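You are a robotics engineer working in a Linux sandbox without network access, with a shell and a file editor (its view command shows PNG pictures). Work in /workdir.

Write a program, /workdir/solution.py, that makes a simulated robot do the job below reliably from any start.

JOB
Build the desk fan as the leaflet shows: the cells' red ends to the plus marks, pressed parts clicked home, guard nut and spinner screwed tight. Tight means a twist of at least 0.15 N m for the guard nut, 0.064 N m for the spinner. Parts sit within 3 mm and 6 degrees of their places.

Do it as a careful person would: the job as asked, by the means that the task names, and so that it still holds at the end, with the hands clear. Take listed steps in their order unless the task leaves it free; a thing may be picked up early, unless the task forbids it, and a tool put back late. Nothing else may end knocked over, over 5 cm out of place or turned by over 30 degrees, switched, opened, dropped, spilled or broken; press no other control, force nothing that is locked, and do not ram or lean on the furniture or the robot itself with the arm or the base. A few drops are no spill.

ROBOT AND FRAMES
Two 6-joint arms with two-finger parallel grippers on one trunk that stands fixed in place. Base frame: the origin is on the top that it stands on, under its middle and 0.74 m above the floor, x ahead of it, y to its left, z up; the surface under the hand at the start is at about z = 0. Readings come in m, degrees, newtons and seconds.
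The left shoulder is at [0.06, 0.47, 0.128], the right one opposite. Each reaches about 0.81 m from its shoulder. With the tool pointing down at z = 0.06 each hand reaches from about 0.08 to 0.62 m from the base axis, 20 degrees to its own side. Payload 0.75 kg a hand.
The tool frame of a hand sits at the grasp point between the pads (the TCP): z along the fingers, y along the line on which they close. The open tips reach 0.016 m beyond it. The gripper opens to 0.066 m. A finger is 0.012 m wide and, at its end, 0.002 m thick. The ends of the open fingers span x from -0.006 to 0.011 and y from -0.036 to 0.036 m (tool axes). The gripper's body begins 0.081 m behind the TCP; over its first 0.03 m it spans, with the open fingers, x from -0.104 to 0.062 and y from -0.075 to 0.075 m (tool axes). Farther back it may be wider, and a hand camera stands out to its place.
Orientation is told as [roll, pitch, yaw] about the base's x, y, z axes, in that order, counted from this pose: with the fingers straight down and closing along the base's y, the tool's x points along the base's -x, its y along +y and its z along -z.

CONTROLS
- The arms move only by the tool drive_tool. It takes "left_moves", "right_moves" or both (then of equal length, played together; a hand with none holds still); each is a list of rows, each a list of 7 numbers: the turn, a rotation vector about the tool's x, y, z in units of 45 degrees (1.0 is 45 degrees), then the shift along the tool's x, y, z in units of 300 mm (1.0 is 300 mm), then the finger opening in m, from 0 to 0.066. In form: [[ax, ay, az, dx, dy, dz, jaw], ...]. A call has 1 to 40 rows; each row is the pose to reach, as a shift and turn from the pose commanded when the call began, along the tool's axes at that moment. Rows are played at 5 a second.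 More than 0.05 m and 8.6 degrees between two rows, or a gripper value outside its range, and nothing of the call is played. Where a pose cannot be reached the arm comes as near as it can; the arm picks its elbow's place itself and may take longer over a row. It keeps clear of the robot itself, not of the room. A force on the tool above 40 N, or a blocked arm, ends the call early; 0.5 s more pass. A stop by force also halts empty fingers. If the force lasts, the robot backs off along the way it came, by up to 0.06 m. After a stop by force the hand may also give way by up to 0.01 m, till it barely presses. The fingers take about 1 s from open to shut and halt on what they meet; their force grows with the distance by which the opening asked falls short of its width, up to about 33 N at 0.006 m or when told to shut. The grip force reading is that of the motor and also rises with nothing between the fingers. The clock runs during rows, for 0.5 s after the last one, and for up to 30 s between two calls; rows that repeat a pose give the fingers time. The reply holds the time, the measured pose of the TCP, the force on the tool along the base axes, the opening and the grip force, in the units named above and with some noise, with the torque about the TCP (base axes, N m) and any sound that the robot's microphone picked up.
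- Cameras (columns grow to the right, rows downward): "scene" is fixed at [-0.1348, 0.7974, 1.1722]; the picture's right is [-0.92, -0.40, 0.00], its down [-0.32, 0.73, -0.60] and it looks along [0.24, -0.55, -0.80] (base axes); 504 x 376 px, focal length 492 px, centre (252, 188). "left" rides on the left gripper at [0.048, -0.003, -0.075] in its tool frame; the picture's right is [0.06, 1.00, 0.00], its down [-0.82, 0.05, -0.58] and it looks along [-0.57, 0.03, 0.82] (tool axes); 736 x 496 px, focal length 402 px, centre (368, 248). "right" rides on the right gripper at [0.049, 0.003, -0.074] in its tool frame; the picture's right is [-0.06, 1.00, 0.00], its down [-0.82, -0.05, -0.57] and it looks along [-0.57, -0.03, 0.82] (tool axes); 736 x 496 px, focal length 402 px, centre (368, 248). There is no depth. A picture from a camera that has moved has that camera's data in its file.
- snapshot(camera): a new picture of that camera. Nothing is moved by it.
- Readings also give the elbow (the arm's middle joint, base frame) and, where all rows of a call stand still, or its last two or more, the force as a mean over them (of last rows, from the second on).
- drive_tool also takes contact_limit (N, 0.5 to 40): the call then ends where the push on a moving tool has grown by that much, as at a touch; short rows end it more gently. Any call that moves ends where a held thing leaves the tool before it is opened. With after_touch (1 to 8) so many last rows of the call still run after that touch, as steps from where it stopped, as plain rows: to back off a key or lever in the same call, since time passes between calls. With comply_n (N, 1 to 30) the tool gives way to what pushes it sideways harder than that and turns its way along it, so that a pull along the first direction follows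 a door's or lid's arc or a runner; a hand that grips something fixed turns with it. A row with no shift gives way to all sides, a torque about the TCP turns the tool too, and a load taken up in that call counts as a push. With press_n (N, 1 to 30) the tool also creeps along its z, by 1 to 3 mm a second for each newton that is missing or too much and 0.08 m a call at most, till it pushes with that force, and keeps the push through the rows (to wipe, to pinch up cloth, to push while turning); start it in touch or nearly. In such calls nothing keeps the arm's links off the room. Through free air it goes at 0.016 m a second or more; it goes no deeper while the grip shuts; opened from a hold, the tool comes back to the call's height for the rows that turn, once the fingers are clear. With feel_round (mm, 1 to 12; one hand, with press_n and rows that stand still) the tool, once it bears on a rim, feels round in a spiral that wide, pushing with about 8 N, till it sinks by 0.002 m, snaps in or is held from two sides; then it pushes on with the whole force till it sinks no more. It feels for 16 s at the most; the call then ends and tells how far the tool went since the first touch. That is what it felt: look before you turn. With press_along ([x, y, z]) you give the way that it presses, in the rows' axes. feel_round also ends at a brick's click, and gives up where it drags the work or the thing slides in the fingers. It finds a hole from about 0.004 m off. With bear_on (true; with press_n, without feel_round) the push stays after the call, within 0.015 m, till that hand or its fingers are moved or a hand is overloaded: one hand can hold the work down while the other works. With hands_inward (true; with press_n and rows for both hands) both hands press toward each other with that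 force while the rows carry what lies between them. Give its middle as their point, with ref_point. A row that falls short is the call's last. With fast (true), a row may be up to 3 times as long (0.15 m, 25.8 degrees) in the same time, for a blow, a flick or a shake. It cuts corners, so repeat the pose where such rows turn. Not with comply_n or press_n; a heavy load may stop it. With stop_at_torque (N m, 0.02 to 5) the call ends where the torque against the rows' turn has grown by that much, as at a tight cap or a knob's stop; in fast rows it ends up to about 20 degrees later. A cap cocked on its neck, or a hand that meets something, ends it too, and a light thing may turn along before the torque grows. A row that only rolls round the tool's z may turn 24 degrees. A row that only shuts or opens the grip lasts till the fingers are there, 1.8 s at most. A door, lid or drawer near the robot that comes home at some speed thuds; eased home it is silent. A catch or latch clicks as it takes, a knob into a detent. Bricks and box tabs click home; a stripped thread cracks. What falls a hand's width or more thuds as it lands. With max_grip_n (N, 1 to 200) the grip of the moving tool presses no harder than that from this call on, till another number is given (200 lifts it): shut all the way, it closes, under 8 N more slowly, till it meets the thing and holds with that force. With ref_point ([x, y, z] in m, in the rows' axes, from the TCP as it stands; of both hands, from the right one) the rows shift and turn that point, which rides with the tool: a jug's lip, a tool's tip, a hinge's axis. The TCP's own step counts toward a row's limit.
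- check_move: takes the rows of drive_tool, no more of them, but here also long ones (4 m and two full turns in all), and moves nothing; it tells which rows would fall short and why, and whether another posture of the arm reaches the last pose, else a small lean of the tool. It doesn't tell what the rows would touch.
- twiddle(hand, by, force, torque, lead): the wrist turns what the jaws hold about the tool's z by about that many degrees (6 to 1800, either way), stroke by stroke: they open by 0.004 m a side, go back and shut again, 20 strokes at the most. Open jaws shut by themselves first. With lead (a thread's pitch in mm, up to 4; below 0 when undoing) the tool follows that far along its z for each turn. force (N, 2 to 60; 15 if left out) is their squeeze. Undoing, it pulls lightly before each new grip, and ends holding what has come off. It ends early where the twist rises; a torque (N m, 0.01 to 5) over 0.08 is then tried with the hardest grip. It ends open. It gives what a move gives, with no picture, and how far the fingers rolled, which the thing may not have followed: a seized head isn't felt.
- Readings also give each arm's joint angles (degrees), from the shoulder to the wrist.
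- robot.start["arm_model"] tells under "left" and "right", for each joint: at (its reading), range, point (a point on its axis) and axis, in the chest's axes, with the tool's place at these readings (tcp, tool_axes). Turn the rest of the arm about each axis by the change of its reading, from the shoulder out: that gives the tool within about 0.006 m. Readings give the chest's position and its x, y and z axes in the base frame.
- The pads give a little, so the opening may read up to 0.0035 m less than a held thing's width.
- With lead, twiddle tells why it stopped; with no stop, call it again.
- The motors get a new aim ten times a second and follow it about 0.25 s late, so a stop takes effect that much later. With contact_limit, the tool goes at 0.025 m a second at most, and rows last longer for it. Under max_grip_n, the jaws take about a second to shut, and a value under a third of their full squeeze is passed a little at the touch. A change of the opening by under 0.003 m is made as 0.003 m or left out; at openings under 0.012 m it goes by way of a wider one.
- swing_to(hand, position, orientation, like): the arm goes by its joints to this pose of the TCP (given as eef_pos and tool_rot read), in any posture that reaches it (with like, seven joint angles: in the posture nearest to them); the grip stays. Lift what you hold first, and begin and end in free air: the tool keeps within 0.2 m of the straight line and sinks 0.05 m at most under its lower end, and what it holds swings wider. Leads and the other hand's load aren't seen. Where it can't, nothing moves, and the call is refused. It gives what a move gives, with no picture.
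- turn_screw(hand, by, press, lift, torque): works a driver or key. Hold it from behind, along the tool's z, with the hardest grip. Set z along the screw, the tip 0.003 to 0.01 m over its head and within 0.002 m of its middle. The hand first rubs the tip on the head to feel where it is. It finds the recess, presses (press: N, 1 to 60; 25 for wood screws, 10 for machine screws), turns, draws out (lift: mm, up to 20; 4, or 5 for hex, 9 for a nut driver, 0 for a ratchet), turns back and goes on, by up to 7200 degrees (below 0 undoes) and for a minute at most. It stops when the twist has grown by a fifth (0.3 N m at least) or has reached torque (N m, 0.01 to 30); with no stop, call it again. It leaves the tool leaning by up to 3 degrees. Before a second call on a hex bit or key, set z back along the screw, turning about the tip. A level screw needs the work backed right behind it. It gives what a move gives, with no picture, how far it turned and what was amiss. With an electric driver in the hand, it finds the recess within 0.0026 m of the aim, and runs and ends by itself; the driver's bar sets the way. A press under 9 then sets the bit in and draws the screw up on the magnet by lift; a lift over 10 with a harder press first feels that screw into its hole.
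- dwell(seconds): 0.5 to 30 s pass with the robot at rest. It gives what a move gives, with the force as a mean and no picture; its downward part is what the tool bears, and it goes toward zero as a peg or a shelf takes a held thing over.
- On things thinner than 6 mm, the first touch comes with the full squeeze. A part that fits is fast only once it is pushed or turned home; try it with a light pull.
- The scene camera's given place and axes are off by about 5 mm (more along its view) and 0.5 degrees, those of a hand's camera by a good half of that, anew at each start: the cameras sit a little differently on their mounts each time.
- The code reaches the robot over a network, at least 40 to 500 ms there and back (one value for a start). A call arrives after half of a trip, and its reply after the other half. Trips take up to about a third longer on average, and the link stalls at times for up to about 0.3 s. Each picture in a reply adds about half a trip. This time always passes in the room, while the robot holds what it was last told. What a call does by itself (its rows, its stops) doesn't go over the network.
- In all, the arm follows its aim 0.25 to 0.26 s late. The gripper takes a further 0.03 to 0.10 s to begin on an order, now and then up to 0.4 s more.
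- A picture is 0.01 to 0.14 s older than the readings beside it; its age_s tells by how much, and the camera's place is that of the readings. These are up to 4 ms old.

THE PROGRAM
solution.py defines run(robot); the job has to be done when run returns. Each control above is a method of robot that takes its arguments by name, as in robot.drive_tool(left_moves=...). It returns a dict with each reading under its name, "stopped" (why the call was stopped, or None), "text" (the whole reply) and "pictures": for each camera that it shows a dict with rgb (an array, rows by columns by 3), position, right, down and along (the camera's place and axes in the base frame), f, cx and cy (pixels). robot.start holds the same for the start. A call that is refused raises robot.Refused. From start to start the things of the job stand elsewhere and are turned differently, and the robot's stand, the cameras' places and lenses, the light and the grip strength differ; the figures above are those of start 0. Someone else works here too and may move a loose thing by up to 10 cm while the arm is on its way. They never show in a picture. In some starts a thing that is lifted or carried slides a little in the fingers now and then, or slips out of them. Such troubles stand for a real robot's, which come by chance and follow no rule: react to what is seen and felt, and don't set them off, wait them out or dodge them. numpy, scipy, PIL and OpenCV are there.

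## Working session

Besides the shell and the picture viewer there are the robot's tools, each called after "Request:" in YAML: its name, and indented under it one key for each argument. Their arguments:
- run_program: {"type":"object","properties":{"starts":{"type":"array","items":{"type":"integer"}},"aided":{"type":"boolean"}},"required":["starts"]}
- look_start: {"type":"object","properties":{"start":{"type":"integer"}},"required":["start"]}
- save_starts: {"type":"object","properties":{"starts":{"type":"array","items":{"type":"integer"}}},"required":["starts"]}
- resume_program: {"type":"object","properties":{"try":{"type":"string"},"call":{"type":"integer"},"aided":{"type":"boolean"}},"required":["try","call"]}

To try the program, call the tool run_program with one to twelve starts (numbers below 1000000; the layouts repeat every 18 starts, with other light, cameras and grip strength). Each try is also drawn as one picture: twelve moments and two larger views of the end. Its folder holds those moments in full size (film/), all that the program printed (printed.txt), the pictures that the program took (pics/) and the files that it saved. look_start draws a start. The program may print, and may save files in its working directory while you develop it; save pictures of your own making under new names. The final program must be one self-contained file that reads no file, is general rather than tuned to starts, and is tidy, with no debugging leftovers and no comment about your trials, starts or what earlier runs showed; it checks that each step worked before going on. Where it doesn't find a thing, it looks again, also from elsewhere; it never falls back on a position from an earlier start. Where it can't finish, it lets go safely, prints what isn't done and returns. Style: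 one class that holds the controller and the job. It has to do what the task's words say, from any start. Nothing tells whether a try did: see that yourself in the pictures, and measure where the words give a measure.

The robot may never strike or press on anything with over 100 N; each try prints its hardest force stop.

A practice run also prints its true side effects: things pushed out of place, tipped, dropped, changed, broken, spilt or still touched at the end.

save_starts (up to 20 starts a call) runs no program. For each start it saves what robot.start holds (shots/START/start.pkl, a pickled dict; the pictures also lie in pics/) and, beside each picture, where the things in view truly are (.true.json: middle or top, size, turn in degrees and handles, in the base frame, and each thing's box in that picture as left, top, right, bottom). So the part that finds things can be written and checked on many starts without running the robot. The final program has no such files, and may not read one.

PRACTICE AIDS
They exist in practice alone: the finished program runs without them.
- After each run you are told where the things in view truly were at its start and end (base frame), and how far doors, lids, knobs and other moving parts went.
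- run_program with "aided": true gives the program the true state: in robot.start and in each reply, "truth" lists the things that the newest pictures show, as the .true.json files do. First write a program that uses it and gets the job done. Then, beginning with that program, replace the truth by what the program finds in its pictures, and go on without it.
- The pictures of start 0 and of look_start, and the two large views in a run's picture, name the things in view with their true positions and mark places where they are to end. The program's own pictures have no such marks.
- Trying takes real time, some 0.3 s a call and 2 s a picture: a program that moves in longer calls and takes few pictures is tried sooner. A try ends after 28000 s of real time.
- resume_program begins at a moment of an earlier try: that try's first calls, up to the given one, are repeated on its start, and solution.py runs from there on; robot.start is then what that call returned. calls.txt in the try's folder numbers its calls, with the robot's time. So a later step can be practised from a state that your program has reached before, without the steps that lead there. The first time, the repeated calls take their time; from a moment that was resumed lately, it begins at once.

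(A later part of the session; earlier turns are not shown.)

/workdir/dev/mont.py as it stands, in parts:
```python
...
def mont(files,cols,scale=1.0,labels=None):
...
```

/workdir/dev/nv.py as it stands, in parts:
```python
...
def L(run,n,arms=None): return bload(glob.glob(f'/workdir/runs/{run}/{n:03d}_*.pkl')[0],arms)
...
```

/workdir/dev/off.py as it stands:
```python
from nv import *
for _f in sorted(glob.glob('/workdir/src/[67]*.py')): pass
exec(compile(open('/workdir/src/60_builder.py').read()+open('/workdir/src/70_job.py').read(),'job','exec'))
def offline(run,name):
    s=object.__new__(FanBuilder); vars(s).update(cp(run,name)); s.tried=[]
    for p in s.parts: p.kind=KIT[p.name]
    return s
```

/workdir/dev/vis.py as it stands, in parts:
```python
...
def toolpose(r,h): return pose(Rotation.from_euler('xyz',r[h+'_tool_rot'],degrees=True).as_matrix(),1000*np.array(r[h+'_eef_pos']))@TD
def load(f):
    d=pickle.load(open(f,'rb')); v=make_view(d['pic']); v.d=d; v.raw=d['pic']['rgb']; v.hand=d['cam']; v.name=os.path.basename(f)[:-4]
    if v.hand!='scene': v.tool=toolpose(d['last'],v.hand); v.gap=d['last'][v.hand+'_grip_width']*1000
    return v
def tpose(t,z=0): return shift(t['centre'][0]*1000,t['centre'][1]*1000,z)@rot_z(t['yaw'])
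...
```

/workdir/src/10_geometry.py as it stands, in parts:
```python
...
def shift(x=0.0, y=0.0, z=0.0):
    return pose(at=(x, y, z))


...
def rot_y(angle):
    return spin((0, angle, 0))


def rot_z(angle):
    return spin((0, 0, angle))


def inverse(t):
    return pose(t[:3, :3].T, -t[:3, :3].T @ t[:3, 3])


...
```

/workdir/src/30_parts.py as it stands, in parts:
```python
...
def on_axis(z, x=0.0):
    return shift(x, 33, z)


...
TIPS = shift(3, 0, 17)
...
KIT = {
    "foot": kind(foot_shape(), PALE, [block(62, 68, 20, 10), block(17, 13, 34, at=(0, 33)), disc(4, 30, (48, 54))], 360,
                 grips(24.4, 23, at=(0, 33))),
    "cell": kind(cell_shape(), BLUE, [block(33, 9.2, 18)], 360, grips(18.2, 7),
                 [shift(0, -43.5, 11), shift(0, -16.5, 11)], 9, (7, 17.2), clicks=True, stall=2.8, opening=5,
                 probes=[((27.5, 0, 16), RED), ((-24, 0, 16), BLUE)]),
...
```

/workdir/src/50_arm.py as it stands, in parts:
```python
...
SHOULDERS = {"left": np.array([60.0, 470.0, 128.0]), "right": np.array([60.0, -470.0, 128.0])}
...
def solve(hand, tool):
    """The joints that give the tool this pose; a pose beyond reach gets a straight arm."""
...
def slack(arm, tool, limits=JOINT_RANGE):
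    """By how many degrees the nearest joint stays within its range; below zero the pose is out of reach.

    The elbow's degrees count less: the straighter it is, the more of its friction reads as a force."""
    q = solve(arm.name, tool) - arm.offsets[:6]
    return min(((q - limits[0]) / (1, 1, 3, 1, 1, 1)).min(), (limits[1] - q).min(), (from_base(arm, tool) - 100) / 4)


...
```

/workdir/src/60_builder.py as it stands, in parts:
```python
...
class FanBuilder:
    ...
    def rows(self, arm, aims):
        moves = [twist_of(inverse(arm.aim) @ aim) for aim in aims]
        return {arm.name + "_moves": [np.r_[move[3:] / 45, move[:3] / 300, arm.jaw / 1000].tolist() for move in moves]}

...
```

```bash
cd /workdir/runs; grep -E "left the tool|slipped|thud" 02*/dev.txt | cut -c1-170; echo; for d in 02[2-9]_*; do [ -f $d/dev.txt ] && echo -n "$d:$(grep -c 'choose' $d/dev.txt) "; done; echo; f(){ sed -n "/===== $2/,/===== $3/p" $1/dev.txt | cut -c1-${4:-170}; }; f 029_start253 cell0 xx | sed -n '14,50p'
```

```text
024_start223/dev.txt:   #131 drive_tool {'stopped': 'stopped in row 3 (left hand): the held thing left the tool; the commanded pose is now the measured one'}
024_start223/dev.txt:   SETBACK the cell slipped out of the fingers
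024_start223/dev.txt:[133 t290 r393 p37] RECOVER after the cell slipped out of the fingers False
024_start223/dev.txt:   #148 drive_tool {'stopped': 'stopped in row 3 (left hand): the held thing left the tool; the commanded pose is now the measured one'}
024_start223/dev.txt:   SETBACK the cell slipped out of the fingers
024_start223/dev.txt:[150 t316 r412 p40] RECOVER after the cell slipped out of the fingers True
024_start223/dev.txt:   #166 drive_tool {'stopped': 'stopped in row 3 (left hand): the held thing left the tool; the commanded pose is now the measured one'}
024_start223/dev.txt:   SETBACK the cell slipped out of the fingers
024_start223/dev.txt:[168 t343 r434 p43] RECOVER after the cell slipped out of the fingers False
028_start229/dev.txt:   #998 drive_tool {'stopped': 'stopped in row 4 (right hand): the held thing left the tool; the commanded pose is now the measured one'}
028_start229/dev.txt:   SETBACK the cap slipped out of the fingers
028_start229/dev.txt:[1000 t2197 r3653 p136] RECOVER after the cap slipped out of the fingers True
028_start239/dev.txt:   #310 drive_tool {'stopped': 'stopped in row 4 (right hand): the held thing left the tool; the commanded pose is now the measured one'}
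028_start239/dev.txt:   SETBACK the pod slipped out of the fingers
028_start239/dev.txt:[312 t568 r1797 p59] RECOVER after the pod slipped out of the fingers False
028_start239/dev.txt:   #660 drive_tool {'stopped': 'stopped in row 10 (left hand): the held thing left the tool; the commanded pose is now the measured one'}
028_start239/dev.txt:   SETBACK the propeller slipped out of the fingers
028_start239/dev.txt:[662 t1299 r2566 p98] RECOVER after the propeller slipped out of the fingers False
028_start241/dev.txt:   #223 drive_tool {'stopped': 'stopped in row 4 (left hand): the held thing left the tool; the commanded pose is now the measured one'}
028_start241/dev.txt:   SETBACK the cell slipped out of the fingers
028_start241/dev.txt:[225 t481 r1735 p55] RECOVER after the cell slipped out of the fingers True
029_start253/dev.txt:   #163 drive_tool {'stopped': 'stopped in row 8 (left hand): the held thing left the tool; the commanded pose is now the measured one'}
029_start253/dev.txt:   SETBACK the cell slipped out of the fingers
029_start253/dev.txt:[165 t340 r486 p49] RECOVER after the cell slipped out of the fingers
029_start269/dev.txt:   #269 drive_tool {'stopped': 'stopped in row 3 (left hand): the held thing left the tool; the commanded pose is now the measured one'}
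029_start269/dev.txt:   SETBACK the yoke slipped out of the fingers at its place
029_start269/dev.txt:[271 t451 r642 p60] RECOVER after the yoke slipped out of the fingers at its place

022_start2:13 022_start4:16 023_start2:6 024_start216:8 024_start217:9 024_start219:17 024_start220:17 024_start221:11 024_start222:0 024_start223:27 024_start224:19 024_start230:9 025_start2:0 026_start219:3 027_start219:2 028_start225:0 028_start226:17 028_start227:0 028_start228:0 028_start229:19 028_start231:17 028_start232:3 028_start233:0 028_start239:21 028_start241:8 028_start242:0 028_start248:0 029_start252:19 029_start253:10 029_start258:20 029_start260:7 029_start261:21 029_start263:1 029_start264:18 029_start266:16 029_start269:19 
[114 t255 r398 p37]   fan  foot 0.99/350 [ 0.   0.6 -1.1  0.1]
[116 t258 r402 p38]   held 0.68 206 [ 0.   0.   0.1  0.1  0.1 -0. ] gap 16.5
[116 t258 r402 p38]   fan  foot 0.94/350 [ 0.6  0.5 -0.5  0. ]
[118 t260 r405 p39]   held 0.66 206 [ 0.  -0.1  0.1  0.1  0.1 -0.3] gap 16.5
[118 t260 r405 p39]   fan  foot 0.97/350 [ 0.2  0.3 -0.4  0. ]
[127 t274 r420 p39]   push r 4 [-0.5 -2.3  7.5] F [ -3. -11.   1.] 13.8(0.7)
[128 t276 r423 p39]   push r 7 [ 0.7 -2.1  3.8] F [ -3. -12.   6.] 
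[129 t278 r425 p39]   push r 11 [ 0.9 -1.3  1.4] F [ 8. 20. 18.] 
[130 t279 r427 p39]   push r 15 [ 0.8 -1.3  0.9] F [ 0. -3. 18.] 
[131 t281 r430 p39]   push r 19 [ 0.8 -1.  -0.1] F [ 6.  9. 23.] 
[132 t283 r432 p39]   push r 23 [ 0.4 -1.3 -2.2] F [ 5. 11. 25.] 
[133 t285 r434 p39]   push r 27 [ 0.1 -1.1 -6.6] F [ 7. 16. 27.] 
[134 t285 r437 p40]   held 0.80 156 [-4.1 -0.  -3.2 -0.4 -9.8 -1.2] gap 16.5
[138 t292 r444 p41]   fan  foot 0.95/350 cell 0.92/202 [-0.4 -0.3 -0.1 -0.1] miss cell [ 0.1  0.8  3.8  1.  -2.9  2.8] rise 0.0
[140 t297 r448 p42]   fan  foot 0.95/350 cell 0.93/198 [ 0.1 -0.8  1.5  0. ] miss cell [-1.4 -3.3 -1.9  0.  -1.9 -0.2] rise 0.0
   SETBACK the cell sits askew
[140 t297 r448 p42] RECOVER after the cell sits askew
[143 t300 r451 p43]   fan NOMATCH  [0. 0. 0. 0.] miss cell [0. 0. 0. 0. 0. 0.] rise 0.0
[146 t309 r458 p44]   fan  foot 0.91/350 [ 0.4 -1.   1.2 -0.2]
[148 t311 r460 p45]   fan  foot 0.93/350 ? 0.88/241 [-1.   0.  -0.1  0.1] miss cell [-2.   4.3 -1.3 -0.6 -2.5  7.6] rise 0.0
[150 t316 r464 p46]   fan  foot 0.93/350 ? 0.86/260 [ 0.  -0.2 -0.3 -0.1] miss cell [ 0.7  0.7  2.8 -0.1 -6.9  3.3] rise 0.0
[150 t316 r465 p46] choose cell [242.4  80.   13.8] left lean 0 gap 23 score 7.9 q [-61.  25.  93.  -7.  65. -62.]
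[152 t320 r468 p47]   fan  foot 0.93/350 ? 0.85/230 [ 0.5 -0.7 -1.1  0. ] miss cell [-0.5  0.2 -0.8 -0.6 -3.5  3.1] rise 0.0
[154 t322 r471 p48]   fan  foot 0.91/350 ? 0.80/245 [-0.   0.  -0.4  0. ] miss cell [-1.3  0.4 -1.9  0.5 -3.5  3.5] rise 0.0
[162 t333 r482 p49]   held 0.72 201 [ 1.   0.1 -2.7  0.1  2.8  1. ] gap 16.5
   #163 drive_tool {'stopped': 'stopped in row 8 (left hand): the held thing left the tool; the commanded pose is now the measured one'}
   SETBACK the cell slipped out of the fingers
[165 t340 r486 p49] RECOVER after the cell slipped out of the fingers
[169 t346 r491 p50] stock ['cell'] [('cell', array([336.,  78.,   0.]))]
[169 t346 r491 p50] choose cell [336.   78.4   0. ] left lean 0 gap 38 score 13.2 q [-54.  32.  84.   0.  65. -77.]
[171 t350 r495 p51]   sight cell 0.20 0.21 177 BAD [ 3.2 -1.4  2.4]
[171 t350 r495 p51]   sight cell 0.20 0.21 177 BAD [ 3.2 -1.4  2.4]
[171 t350 r495 p51]   sight cell 0.21 0.22 178 BAD [ 3.1 -1.4  1.9]
   SETBACK the cell is not where it was
[171 t350 r495 p51] RECOVER after the cell is not where it was
[175 t358 r501 p52] stock ['cell'] [('cell', array([334.,  77.,   0.]))]
[175 t358 r501 p52] choose cell [334.2  77.4   0. ] left lean 0 gap 38 score 13.2 q [-55.  32.  84.   0.  65. -77.]
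```

```bash
cd /workdir/runs; grep -B4 -A8 "#998 drive" 028_start229/dev.txt | cut -c1-150; grep -B3 -A6 "#310 drive" 028_start239/dev.txt | cut -c1-150; grep -B3 -A6 "#660 drive" 028_start239/dev.txt | cut -c1-150; grep -B3 -A6 "#223 drive" 028_start241/dev.txt | cut -c1-150; cd ../dev; cat > t65.py <<'E'
from nv import *
ims=[];names=[]
for a in sys.argv[2:]:
    run,n=a.split(':'); v=L(run,int(n)); ims.append(cv2.resize(np.ascontiguousarray(v.raw[:,:,::-1]),None,fx=0.7,fy=0.7,interpolation=cv2.INTER_AREA)); names.append(run[-3:]+' '+v.name)
cv2.imwrite('/workdir/dev/m1.png',mont(ims,int(sys.argv[1]),1,names))
E
OMP_NUM_THREADS=1 python t65.py 3 028_start229:137 028_start239:60 028_start239:99 028_start241:56 029_start253:50 029_start253:51
```

```text
[983 t2166 r3635 p134] stock ['cap'] [('cap', array([ 431., -318.,    0.]))]
[983 t2166 r3635 p134] choose cap [ 431.4 -317.8    0. ] right lean 0 gap 58 score 14.0 q [ 22.  20. 105.   0.  55.   3.]
[985 t2170 r3638 p135]   sight cap 0.75 0.97 264  [-0.3 -0.2  6.2]
[987 t2174 r3640 p136]   sight cap 0.82 0.98 284  [-0.1  0.3  8.7]
   #998 drive_tool {'stopped': 'stopped in row 4 (right hand): the held thing left the tool; the commanded pose is now the measured one'}
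   SETBACK the cap slipped out of the fingers
[1000 t2197 r3653 p136] RECOVER after the cap slipped out of the fingers True
[1004 t2203 r3658 p137] stock ['cap'] [('cap', array([ 430., -318.,    0.]))]
[1004 t2203 r3658 p137] choose cap [ 430.5 -318.5    0. ] right lean 0 gap 58 score 14.0 q [ 22.  20. 105.   0.  55.   3.]
[1006 t2207 r3661 p138]   sight cap 0.73 0.97 264  [ -0.8  -0.1 -13. ]
[1008 t2211 r3664 p139]   sight cap 0.81 0.98 283  [ 0.1 -0.2 -8.8]
[1018 t2227 r3673 p140]   held 0.82 227 [-1.2  0.   3.  -0.4  0.6 -0. ] gap 36.4
[1020 t2233 r3679 p141]   held 0.77 226 [-0.  0.  0. -0.  0.  0.] gap 36.4
[300 t547 r1782 p57] choose pod [ 341.8 -257.6    0. ] right lean 0 gap 66 score 12.6 q [ 37.   9. 115.   0.  56. -42.]
[302 t552 r1786 p58]   sight pod 0.80 0.89 500  [-0.4  0.4  0. ]
[304 t555 r1788 p59]   sight pod 0.75 0.87 500  [-0.1 -0.4  0.1]
   #310 drive_tool {'stopped': 'stopped in row 4 (right hand): the held thing left the tool; the commanded pose is now the measured one'}
   SETBACK the pod slipped out of the fingers
[312 t568 r1797 p59] RECOVER after the pod slipped out of the fingers False
[316 t575 r1802 p60] stock ['pod'] [('pod', array([ 339., -260.,    0.]))]
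[316 t575 r1802 p60] choose pod [ 339.3 -259.9    0. ] right lean 0 gap 66 score 12.6 q [ 37.   9. 116.   0.  55. -42.]
[318 t579 r1805 p61]   sight pod 0.77 0.87 500  [-0.  -0.1 -0. ]
[320 t581 r1807 p62]   sight pod 0.74 0.84 500  [-0.1  0.  -0. ]
[646 t1272 r2542 p96]   sight propeller 0.99 0.99 440  [ 0.9  0.8 -0.1]
[648 t1275 r2545 p97]   sight propeller 0.96 0.95 402  [ 0.2  0.1 -0.2]
[659 t1291 r2560 p98]   held 0.92 280 [-0.3  0.1 -0.   0.3 -0.4 -0.2] gap 26.0
   #660 drive_tool {'stopped': 'stopped in row 10 (left hand): the held thing left the tool; the commanded pose is now the measured one'}
   SETBACK the propeller slipped out of the fingers
[662 t1299 r2566 p98] RECOVER after the propeller slipped out of the fingers False
[666 t1305 r2573 p99] stock ['propeller'] [('propeller', array([402., 297.,   0.]))]
[666 t1305 r2573 p99] choose propeller [401.6 297.4   0. ] left lean 0 gap 48 score 13.8 q [-27.  16. 109.   0.  55.  24.]
[668 t1309 r2576 p100]   sight propeller 0.99 0.99 500  [ 0.5 -0.2 -0.2]
[670 t1312 r2579 p101]   sight propeller 0.94 0.97 433  [ 0.  -0.  -0.1]
[210 t453 r1718 p53] choose cell [260.   52.    8.1] left lean 0 gap 23 score 7.9 q [-64.  29.  86.  -1.  66. -64.]
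[212 t457 r1721 p54]   fan  foot 0.93/350 cell 0.99/202 ? 0.90/243 [ 0.4 -0.6 -0.1 -0.2] miss cell [-1.1 -0.7  0.5  0.9 -3.  -2.3] rise 0.0
[214 t460 r1724 p55]   fan  foot 0.90/350 cell 0.68/122 ? 0.83/248 [-0.4  0.2 -0.4  0. ] miss cell [-0.7 -0.6  1.6 -0.1 -4.2 -1.8] rise 0.0
   #223 drive_tool {'stopped': 'stopped in row 4 (left hand): the held thing left the tool; the commanded pose is now the measured one'}
   SETBACK the cell slipped out of the fingers
[225 t481 r1735 p55] RECOVER after the cell slipped out of the fingers True
[229 t488 r1740 p56] stock ['cell'] []
[231 t494 r1744 p57] stock ['cell'] []
[233 t499 r1747 p58] stock ['cell'] []
[235 t509 r1755 p59] stock ['cell'] []
```

View /workdir/dev/m1.png

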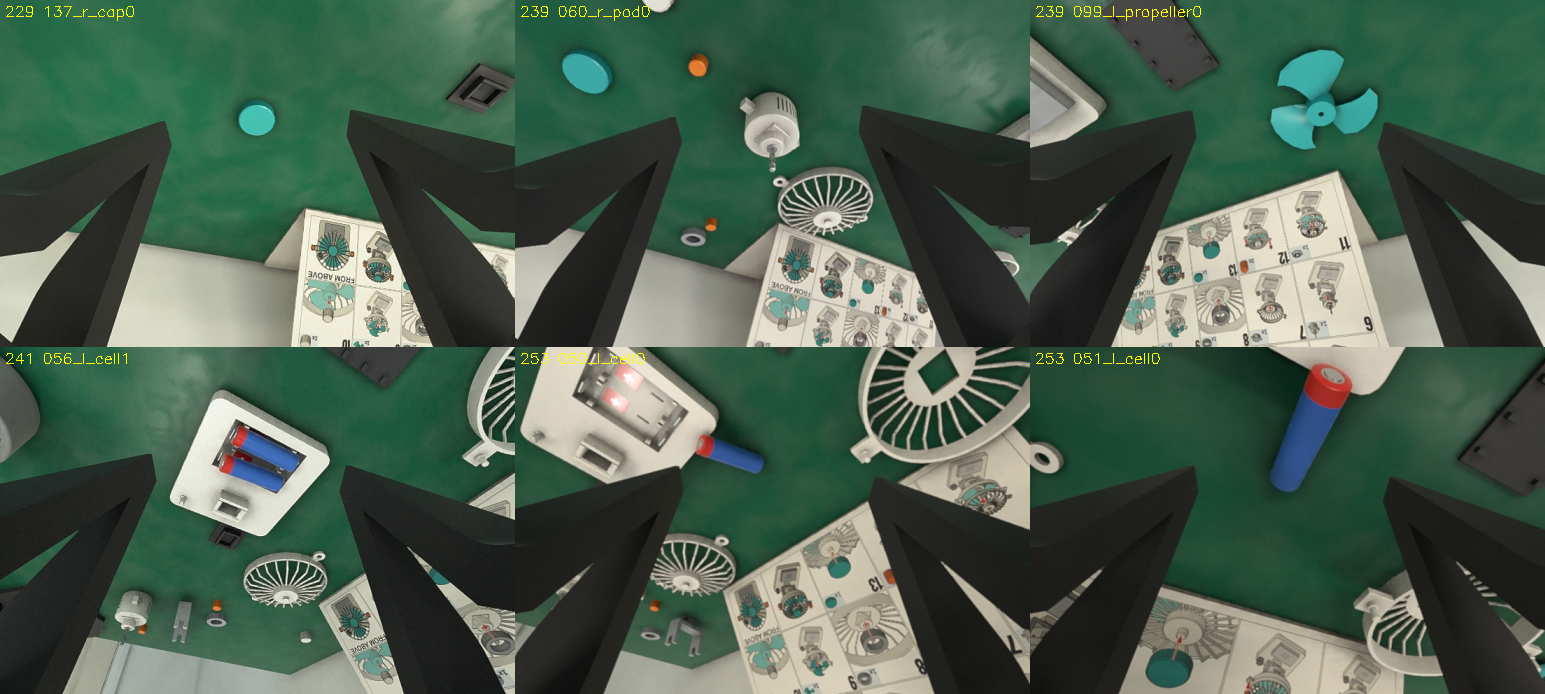

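```bash
cd /workdir; cd dev; cat > t66.py <<'E'
from off import *
log=pickle.load(open(f'/workdir/runs/{sys.argv[1]}/log.pkl','rb')); h=sys.argv[2]; a,b=int(sys.argv[3]),int(sys.argv[4])
prev=None
for n,name,kw,r in log:
    if a<=n<=b and h+'_eef_pos' in r:
        t=toolpose(r,h); q=solve(h,t); rows=np.array(kw.get(h+'_moves',[[0]*7]))
        print(n,name[:5],len(rows),'rows z',(rows[:5,5]*300).round(0),'p',t[:3,3].round(0),'q',q.round(1),'F',r[h+'_ft_force'],str(r['stopped'])[11:17] if r['stopped'] else '')
E
grep -E "stopped|held|choose" ../runs/029_start263/dev.txt | cut -c1-130 | head -8; OMP_NUM_THREADS=1 python t66.py 029_start263 left 36 62;  grep -E "stopped|held|choose" ../runs/029_start261/dev.txt | cut -c1-130 | head -8;
```

```text
[28 t59 r228 p12] choose foot [384.2  11.3   0. ] left lean 10 gap 44 score 9.0 q [-50.  47.  53.  -7.  72.  42.]
[46 t119 r268 p15]   held 0.82 436 [ 0.6  0.2  0.2 -0.2 -0.2  0.1] gap 24.2
   #47 drive_tool {'stopped': 'stopped in row 3 (left hand): the force on the tool passed its limit at 40 N (the readings are from
   SETBACK the left arm was held up on its way
[49 t123 r274 p15] RECOVER after the left arm was held up on its way
   #50 drive_tool {'stopped': 'stopped in row 4 (left hand): the force on the tool passed its limit at 40 N (the readings are from
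   SETBACK the left arm was held up on its way
[52 t128 r278 p15] RECOVER after the left arm was held up on its way
36 drive 3 rows z [-8. -8.  0.] p [420.  12.  44.] q [-49.   47.   52.5  -8.6  73.3  40.2] F [-4.9, 4.8, -1.5] 
37 drive 3 rows z [13. 13.  2.] p [417.  13.  41.] q [-49.2  47.3  52.3  -8.4  74.1  40.3] F [0.3, -0.7, 0.4] 
38 drive 3 rows z [-0. -0. -0.] p [419.  12.  42.] q [-49.1  47.2  52.3  -8.5  73.6  40.4] F [-1.3, 0.4, 0.7] 
39 drive 3 rows z [0. 0. 0.] p [418.  12.  42.] q [-49.1  47.3  52.2  -8.6  73.8  40.4] F [0.7, -0.9, -0.8] 
40 drive 3 rows z [0. 0. 0.] p [417.  13.  42.] q [-49.2  47.3  52.3  -8.6  74.   40.4] F [-10.8, 12.8, -3.3] 
41 drive 3 rows z [-0. -0. -0.] p [418.  13.  42.] q [-49.1  47.3  52.2  -8.5  74.   40.4] F [-8.7, 9.2, -1.4] 
42 drive 3 rows z [0. 0. 0.] p [418.  13.  43.] q [-49.1  47.3  52.1  -8.6  74.   40.4] F [-10.3, 11.2, -1.6] 
43 drive 2 rows z [0. 0.] p [418.  12.  43.] q [-49.1  47.3  52.   -8.6  74.   40.4] F [-9.0, 10.7, 0.3] 
44 drive 2 rows z [0. 0.] p [418.  12.  43.] q [-49.1  47.3  52.   -8.6  74.   40.4] F [-8.8, 10.0, -0.2] 
45 drive 4 rows z [-30. -48. -48. -35.] p [412.  21.  46.] q [-49.   47.   51.8  -8.4  77.6  40.1] F [5.8, -7.0, -12.2] 
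47 drive 24 rows z [-25. -57. -52. -51. -49.] p [409.  25.  46.] q [-49.   46.9  52.   -8.3  78.6  39.8] F [0.5, -2.2, -2.8] row 3 
48 swing 1 rows z [0] p [410.  25.  48.] q [-49.   46.8  51.6  -8.2  79.   39.8] F [-7.5, 9.6, -11.4] 
49 drive 5 rows z [0. 0. 0. 0. 0.] p [410.  24.  49.] q [-49.   46.8  51.4  -8.3  79.1  39.7] F [-5.6, 8.0, -10.3] 
50 drive 4 rows z [-31. -46. -46. -34.] p [403.  32.  53.] q [-49.1  46.7  50.9  -8.1  82.5  39.2] F [-3.7, 3.9, -3.1] row 4 
51 swing 1 rows z [0] p [403.  32.  52.] q [-49.   46.7  50.9  -8.2  82.6  39.2] F [1.6, -2.0, -9.4] 
52 drive 5 rows z [0. 0. 0. 0. 0.] p [403.  31.  53.] q [-49.1  46.6  51.   -8.2  82.5  39.2] F [1.9, -2.4, -7.8] 
53 drive 4 rows z [-24. -39. -39. -31.] p [396.  40.  47.] q [-49.1  46.6  52.3  -8.2  84.1  38.9] F [-13.7, 14.9, -6.8] row 3 
54 swing 1 rows z [0] p [396.  39.  49.] q [-49.1  46.6  51.9  -8.2  84.5  38.9] F [-5.7, 7.6, -10.8] 
55 drive 5 rows z [0. 0. 0. 0. 0.] p [397.  38.  49.] q [-49.1  46.6  51.8  -8.2  84.2  38.9] F [8.6, -9.0, -4.6] 
56 drive 4 rows z [-29. -44. -44. -32.] p [393.  43.  59.] q [-49.1  46.6  50.2  -8.2  87.9  38.5] F [-5.7, 5.5, -5.3] row 4 
57 swing 1 rows z [0] p [393.  43.  59.] q [-49.1  46.6  50.1  -8.2  88.   38.5] F [7.7, -8.3, -6.4] 
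58 drive 5 rows z [0. 0. 0. 0. 0.] p [393.  43.  59.] q [-49.1  46.5  50.2  -8.2  87.8  38.6] F [7.5, -8.7, -6.9] 
59 drive 4 rows z [-23. -37. -37. -30.] p [388.  48.  61.] q [-49.1  46.4  50.2  -8.2  90.   38.1] F [4.2, -3.7, -1.6] row 3 
60 swing 1 rows z [0] p [388.  47.  63.] q [-49.1  46.4  49.8  -8.2  90.2  38.1] F [-6.3, 7.9, -11.8] 
61 drive 5 rows z [0. 0. 0. 0. 0.] p [389.  47.  65.] q [-49.1  46.4  49.4  -8.2  90.5  38.1] F [-1.2, 1.6, -8.6] 
62 drive 4 rows z [-26. -40. -40. -33.] p [384.  53.  64.] q [-49.1  46.2  50.1  -8.2  91.9  37.9] F [2.3, -3.1, -2.6] row 3 
[28 t61 r236 p12] choose lid [223.1  74.4   0. ] left lean 0 gap 66 score 8.8 q [-67.  23.  98.   0.  59. -72.]
[40 t114 r277 p15]   held 1.00 216 [ 0.1  0.1  1.8 -0.2 -0.5 -0.1] gap 58.2
[42 t118 r281 p16]   held 1.00 214 [ 0.  -0.   0.  -0.  -0.2  0. ] gap 58.2
[50 t131 r295 p17] choose foot [370.4  27.3   0. ] left lean 0 gap 44 score 10.3 q [-53.  50.  47.   0.  83.  45.]
   #59 drive_tool {'stopped': 'stopped in row 4 (left hand): the force on the tool passed its limit at 40 N (the readings are from
   SETBACK the left arm was held up on its way
[61 t150 r314 p19] RECOVER after the left arm was held up on its way
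   #62 drive_tool {'stopped': 'stopped in row 4 (left hand): the force on the tool passed its limit at 40 N (the readings are from
```

```bash
cd /workdir/dev; export OMP_NUM_THREADS=1; python t66.py 029_start263 left 63 82 | grep -v -E "swing|drive 5 "; echo; python t66.py 029_start261 left 57 75| grep -v -E "swing|drive 5 "; for r in 028_start229 028_start232 029_start260 029_start266 029_start252 029_start269 029_start258 029_start253; do echo $r; h=$(grep -m1 "choose foot" ../runs/$r/dev.txt | grep -o -E "left|right"); n=$(grep -A4 -m1 "choose foot" ../runs/$r/dev.txt | grep -m1 held | sed 's/^\[\([0-9]*\) .*/\1/'); [ -n "$n" ] && python t66.py $r $h $((n-2)) $((n+1)); done
```

```text
65 drive 4 rows z [-25. -39. -39. -32.] p [380.  58.  70.] q [-49.1  45.8  49.9  -8.1  94.2  37.5] F [-5.9, 5.7, -2.7] row 3 
68 drive 4 rows z [-24. -38. -38. -31.] p [376.  61.  77.] q [-49.1  45.3  49.6  -8.1  96.1  37. ] F [3.3, -4.1, -1.5] row 3 
71 drive 23 rows z [-34. -29. -28. -26. -24.] p [226. -10.  79.] q [-73.7  30.7  74.4   7.4  71.2 -79.1] F [-0.9, 6.1, -7.2] 
73 drive 7 rows z [13. 16. 25. 31. 34.] p [232.  -9.  51.] q [-70.9  34.2  73.6   1.7  70.6 -74.5] F [-0.1, -0.4, -6.0] 
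74 drive 3 rows z [13. 13.  4.] p [230.  -8.  49.] q [-71.1  34.4  73.7   1.7  71.1 -74.4] F [-0.8, 4.9, -6.1] 
75 drive 3 rows z [10. 10.  1.] p [232.  -9.  46.] q [-70.9  34.8  73.7   1.7  70.3 -74.3] F [0.8, -3.9, -4.7] 
76 drive 3 rows z [-11. -11.  -2.] p [230.  -8.  46.] q [-71.   34.8  73.7   1.7  70.9 -74.3] F [1.1, -4.0, -7.2] 
77 drive 3 rows z [-11. -11.  -2.] p [231.  -8.  46.] q [-70.9  34.8  73.6   1.6  70.7 -74.1] F [2.5, -5.4, -6.3] 
78 drive 3 rows z [-11. -11.  -1.] p [231.  -8.  47.] q [-71.   34.8  73.5   1.7  71.  -74.1] F [4.6, -10.3, -7.0] 
79 drive 3 rows z [-10. -10.  -1.] p [230.  -9.  47.] q [-71.1  34.7  73.7   1.7  70.6 -74.2] F [2.7, -8.8, -7.1] 
80 drive 3 rows z [-3. -3.  4.] p [232.  -8.  44.] q [-70.8  34.6  74.3   1.5  69.6 -74.4] F [5.4, -16.2, -0.9] 
82 drive 2 rows z [0. 0.] p [231.  -8.  45.] q [-70.8  34.5  74.3   1.5  69.8 -74.4] F [-2.2, 6.4, -2.5] 

57 drive 2 rows z [0. 0.] p [400.  22.  38.] q [-53.1  50.3  46.6   0.9  84.5  43.9] F [-0.9, 1.3, 0.4] 
58 drive 2 rows z [0. 0.] p [400.  22.  38.] q [-53.1  50.3  46.5   0.8  84.6  43.9] F [-0.4, 1.0, -0.5] 
59 drive 4 rows z [-25. -42. -42. -34.] p [392.  33.  41.] q [-53.1  49.5  47.5   1.   87.6  43.9] F [-1.4, 0.6, -3.0] row 4 
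62 drive 4 rows z [-21. -36. -36. -28.] p [384.  45.  42.] q [-53.1  48.3  49.9   1.   89.3  43.9] F [-10.9, 13.2, -2.7] row 4 
65 drive 4 rows z [-21. -35. -35. -28.] p [375.  57.  49.] q [-53.1  46.7  52.    1.   91.8  43.9] F [17.9, -23.1, -7.1] 
66 drive 20 rows z [-28. -52. -48. -48. -48.] p [362.  64.  65.] q [-53.8  45.1  52.2   1.1  96.1  45.5] F [-7.7, 10.7, -6.9] row 5 
69 drive 4 rows z [-26. -40. -40. -29.] p [359.  70.  96.] q [-53.7  42.6  51.    1.2  99.9  45.4] F [1.4, -0.9, -9.8] 
70 drive 16 rows z [-6. -5. -2. -0.  2.] p [235.   7.  68.] q [-69.5  32.   74.1   0.6  74.9 109.8] F [3.9, -5.1, -7.9] 
72 drive 4 rows z [21. 31. 31. 20.] p [235.   8.  54.] q [-71.4  32.   76.9   5.6  71.  106.2] F [3.5, -9.5, -3.3] 
73 drive 3 rows z [12. 12.  5.] p [233.  10.  49.] q [-71.6  32.7  76.9   5.8  71.4 106.6] F [-0.2, 4.7, -7.5] 
74 drive 3 rows z [16. 16.  5.] p [234.   8.  46.] q [-71.5  32.9  77.2   5.7  70.5 106.1] F [0.6, -1.3, -5.3] 
75 drive 3 rows z [8. 8. 1.] p [233.  10.  45.] q [-71.6  33.   77.2   5.8  70.9 106.5] F [-0.9, 2.9, -5.9] 
028_start229
67 drive 2 rows z [0. 0.] p [438.  27.  42.] q [-47.5  50.3  46.3  -6.3  79.1  48.1] F [-7.7, 7.4, -0.1] 
68 drive 4 rows z [-30. -48. -48. -35.] p [436.  30.  63.] q [-47.5  50.5  41.6  -5.7  85.2  47.1] F [-9.0, 10.2, -12.1] 
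70 drive 19 rows z [-28. -24. -40. -40. -39.] p [415.  25.  82.] q [-49.4  50.6  37.7  -5.8  91.7  53.9] F [-17.1, 21.5, -10.5] row 6 
028_start232
72 drive 2 rows z [0. 0.] p [477.  -1.  46.] q [ 43.6  51.5  45.7  16.6  66.7 -44.7] F [-1.0, -0.6, -0.1] 
73 drive 4 rows z [-28. -44. -44. -32.] p [475.  -3.  70.] q [ 43.6  51.3  41.2  15.6  72.7 -43.1] F [10.2, 8.6, -4.4] 
75 drive 26 rows z [-26. -21. -36. -34. -31.] p [456.   0.  83.] q [ 46.   51.   38.4  12.5  78.3 -32.6] F [-19.2, -20.9, -9.8] row 6 
029_start260
64 drive 2 rows z [0. 0.] p [376. 107.  42.] q [-47.9  29.8  83.3  -2.8  65.5 -42.4] F [-3.4, 4.5, 0.6] 
65 drive 4 rows z [-29. -46. -46. -35.] p [374. 109.  63.] q [-48.   28.9  80.4  -2.6  71.1 -42.6] F [6.6, -7.5, -7.2] 
67 drive 31 rows z [-26. -45. -27. -27. -27.] p [244.  -2.  71.] q [-67.9  31.6  74.2  -2.4  71.4 114.5] F [-0.3, 2.6, -6.2] 
029_start266
64 drive 2 rows z [0. 0.] p [310.  84.  38.] q [-58.5  28.   87.1   3.7  66.5  27.9] F [4.5, -3.2, 1.5] 
65 drive 4 rows z [-28. -46. -46. -35.] p [309.  88.  62.] q [-58.4  26.5  84.7   3.8  72.1  27.8] F [-2.4, 4.2, -10.0] 
67 drive 21 rows z [-26. -44. -28. -28. -29.] p [224.  14.  66.] q [-71.8  30.2  77.7   4.1  73.2 111.8] F [-0.5, -1.0, -5.6] 
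029_start252
39 drive 2 rows z [0. 0.] p [401.  81.  41.] q [-48.5  39.2  66.7  -0.7  76.2  35.3] F [3.9, -2.6, 2.0] 
40 drive 4 rows z [-29. -46. -46. -35.] p [398.  85.  58.] q [-48.5  39.   63.9  -0.6  81.6  35.3] F [-4.3, 3.7, -11.3] 
42 drive 21 rows z [-28. -50. -46. -45. -45.] p [271.   8.  71.] q [-65.1  34.9  68.4  -1.   78.  109.8] F [-2.0, 2.3, -6.9] 
029_start269
62 drive 2 rows z [0. 0.] p [371. 104.  44.] q [-49.3  30.5  81.7  -0.9  68.2 -44.5] F [1.5, -0.4, 0.5] 
63 drive 4 rows z [-28. -46. -46. -35.] p [366. 109.  65.] q [-49.3  29.1  79.6  -1.   73.9 -44.2] F [-0.4, 0.0, -9.2] 
65 drive 32 rows z [-41. -75. -58. -57. -57.] p [236.   3.  78.] q [-69.   31.1  73.8  -1.1  74.1 111.8] F [-5.3, 13.9, -7.8] 
029_start258
41 drive 2 rows z [0. 0.] p [337.   2.  38.] q [-60.2  40.9  64.4   2.4  71.2  36.3] F [6.7, -9.2, 3.2] 
42 drive 4 rows z [-29. -47. -47. -35.] p [335.   6.  55.] q [-60.2  40.7  61.2   2.5  76.8  36.4] F [0.1, -0.7, -9.9] 
44 drive 18 rows z [-20. -16. -16. -17. -17.] p [264. -14.  62.] q [-67.9  35.4  69.5   2.2  71.4 112.7] F [-2.3, 4.2, -9.3] 
029_start253
62 drive 2 rows z [0. 0.] p [396.  78.  46.] q [-47.1  36.2  71.3  -6.2  71.5  40.9] F [-5.4, 5.3, -0.1] 
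63 drive 4 rows z [-29. -46. -46. -35.] p [392.  82.  65.] q [-47.1  35.7  68.4  -6.   77.2  40.5] F [-6.2, 7.5, -12.4] 
65 drive 21 rows z [-27. -47. -43. -42. -40.] p [239.   0.  77.] q [-67.   30.6  74.9  -5.5  71.9 114.4] F [-1.5, 7.2, -7.8] 
```

```bash
cd /workdir/dev; cat lay.py | head -20; cat > t67.py <<'E'
from off import *
import json
for i in range(18):
    T=[t for f in glob.glob(f'/workdir/shots/{i}/pics/*.true.json') for t in (lambda j: j if isinstance(j,list) else j.get('things',j))(json.load(open(f)))]
    t=[t for t in T if t['name']=='weighted foot'][0]; P=tpose(t); site=shift(245,5)@rot_z(180)@inverse(on_axis(0)); out=[]
    for lean in (0,10,20,30,40):
        best=[]
        for h in SHOULDERS:
            arm=SimpleNamespace(name=h,offsets=np.zeros(12))
            for hold in KIT['foot'].grips:
                for l in {lean,-lean}:
                    g=hold.tips@rot_y(l)@inverse(TIPS)
                    if min(slack(arm,P@g),slack(arm,site@g))>0: best.append((round(solve(h,P@g)[2]),round(solve(h,site@g)[2]),h[0]))
        out.append(max(best,key=lambda b:min(b[:2]),default=None))
    print(i,P[:2,3],t['yaw'],out)
E
OMP_NUM_THREADS=1 python t67.py
```

```text
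from vis import *
import json
def truth(i):
    out=[]
    for j in [i]+[k for k in (18,19,21,25,32,36,39,43,50,118,1003,5007) if k%18==i]:
      for c in('scene','left','right'):
        for t in json.load(open(f'../shots/{j}/pics/000_{c}.true.json'))['things']:
            if not any(o['name']==t['name'] and np.hypot(o['centre'][0]-t['centre'][0],o['centre'][1]-t['centre'][1])<0.01 for o in out): out.append(t)
    return out
if __name__=='__main__':
    ims=[]
    for i in range(18):
        s=0.42; im=np.full((int(760*s),int(1150*s),3),255,np.uint8)
        P=lambda x,y:(int((600-y)*s),int((720-x)*s))
        for y,c in((470,(0,0,200)),(-470,(200,0,0))):
            cv2.circle(im,P(60,y),int(100*s),(0,0,0),1); cv2.circle(im,P(60,y),int(590*s),c,1);cv2.circle(im,P(60,y),int(530*s),c,1)
        cv2.circle(im,P(0,0),int(48*s),(0,0,0),-1)
        T=truth(i)
        for t in T:
            c=np.array(t['centre'])*1000; a,b=np.array(t['size'][:2])*500
0 [365.  78.] -88.0 [(71, 75, 'l'), (79, 71, 'l'), (88, 65, 'l'), (96, 59, 'l'), (67, 86, 'r')]
1 [365.  80.] -87.0 [(71, 75, 'l'), (80, 71, 'l'), (89, 65, 'l'), (97, 59, 'l'), (65, 86, 'r')]
2 [243.  25.] 66.0 [(90, 76, 'l'), (97, 80, 'l'), (104, 84, 'l'), (110, 87, 'l'), (115, 89, 'l')]
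3 [242.  69.] 125.0 [(91, 75, 'l'), (103, 80, 'l'), (112, 84, 'l'), (120, 87, 'l'), (88, 47, 'r')]
4 [329.  73.] 83.0 [(90, 76, 'l'), (98, 80, 'l'), (105, 84, 'l'), (112, 87, 'l'), (118, 89, 'l')]
5 [150.  71.] 6.0 [(110, 76, 'l'), (109, 80, 'l'), (107, 84, 'l'), (105, 87, 'l'), (103, 89, 'l')]
6 [307.  25.] -97.0 [(66, 75, 'l'), (75, 71, 'l'), (78, 81, 'r'), (89, 84, 'r'), (98, 86, 'r')]
7 [338.  80.] 80.0 [(90, 76, 'l'), (98, 80, 'l'), (105, 84, 'l'), (111, 87, 'l'), (116, 89, 'l')]
8 [373.  76.] -4.0 [(82, 76, 'l'), (74, 80, 'l'), (97, 65, 'l'), (104, 59, 'l'), (109, 51, 'l')]
9 [365.  26.] -98.0 [(51, 75, 'l'), (63, 70, 'l'), (66, 81, 'r'), (78, 84, 'r'), (87, 86, 'r')]
10 [435.  82.] -80.0 [(52, 75, 'l'), (66, 70, 'l'), (75, 65, 'l'), (85, 59, 'l'), (92, 51, 'l')]
11 [384.  11.] -90.0 [(38, 75, 'l'), (56, 70, 'l'), (67, 65, 'l'), (73, 84, 'r'), (81, 86, 'r')]
12 [392.  68.] -88.0 [(60, 75, 'l'), (70, 71, 'l'), (80, 65, 'l'), (88, 59, 'l'), (62, 86, 'r')]
13 [403.  28.] -98.0 [(36, 75, 'l'), (52, 70, 'l'), (63, 64, 'l'), (68, 84, 'r'), (78, 86, 'r')]
14 [274.  82.] -83.0 [(89, 76, 'l'), (80, 80, 'l'), (69, 84, 'l'), (72, 84, 'r'), (81, 86, 'r')]
15 [325.  13.] -174.0 [(68, 73, 'r'), (76, 77, 'r'), (83, 81, 'r'), (89, 84, 'r'), (93, 86, 'r')]
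16 [444.   2.] -93.0 [None, None, (46, 81, 'r'), (60, 84, 'r'), (70, 86, 'r')]
17 [365.  70.] -4.0 [(82, 76, 'l'), (75, 80, 'l'), (97, 65, 'l'), (103, 59, 'l'), (108, 51, 'l')]
```

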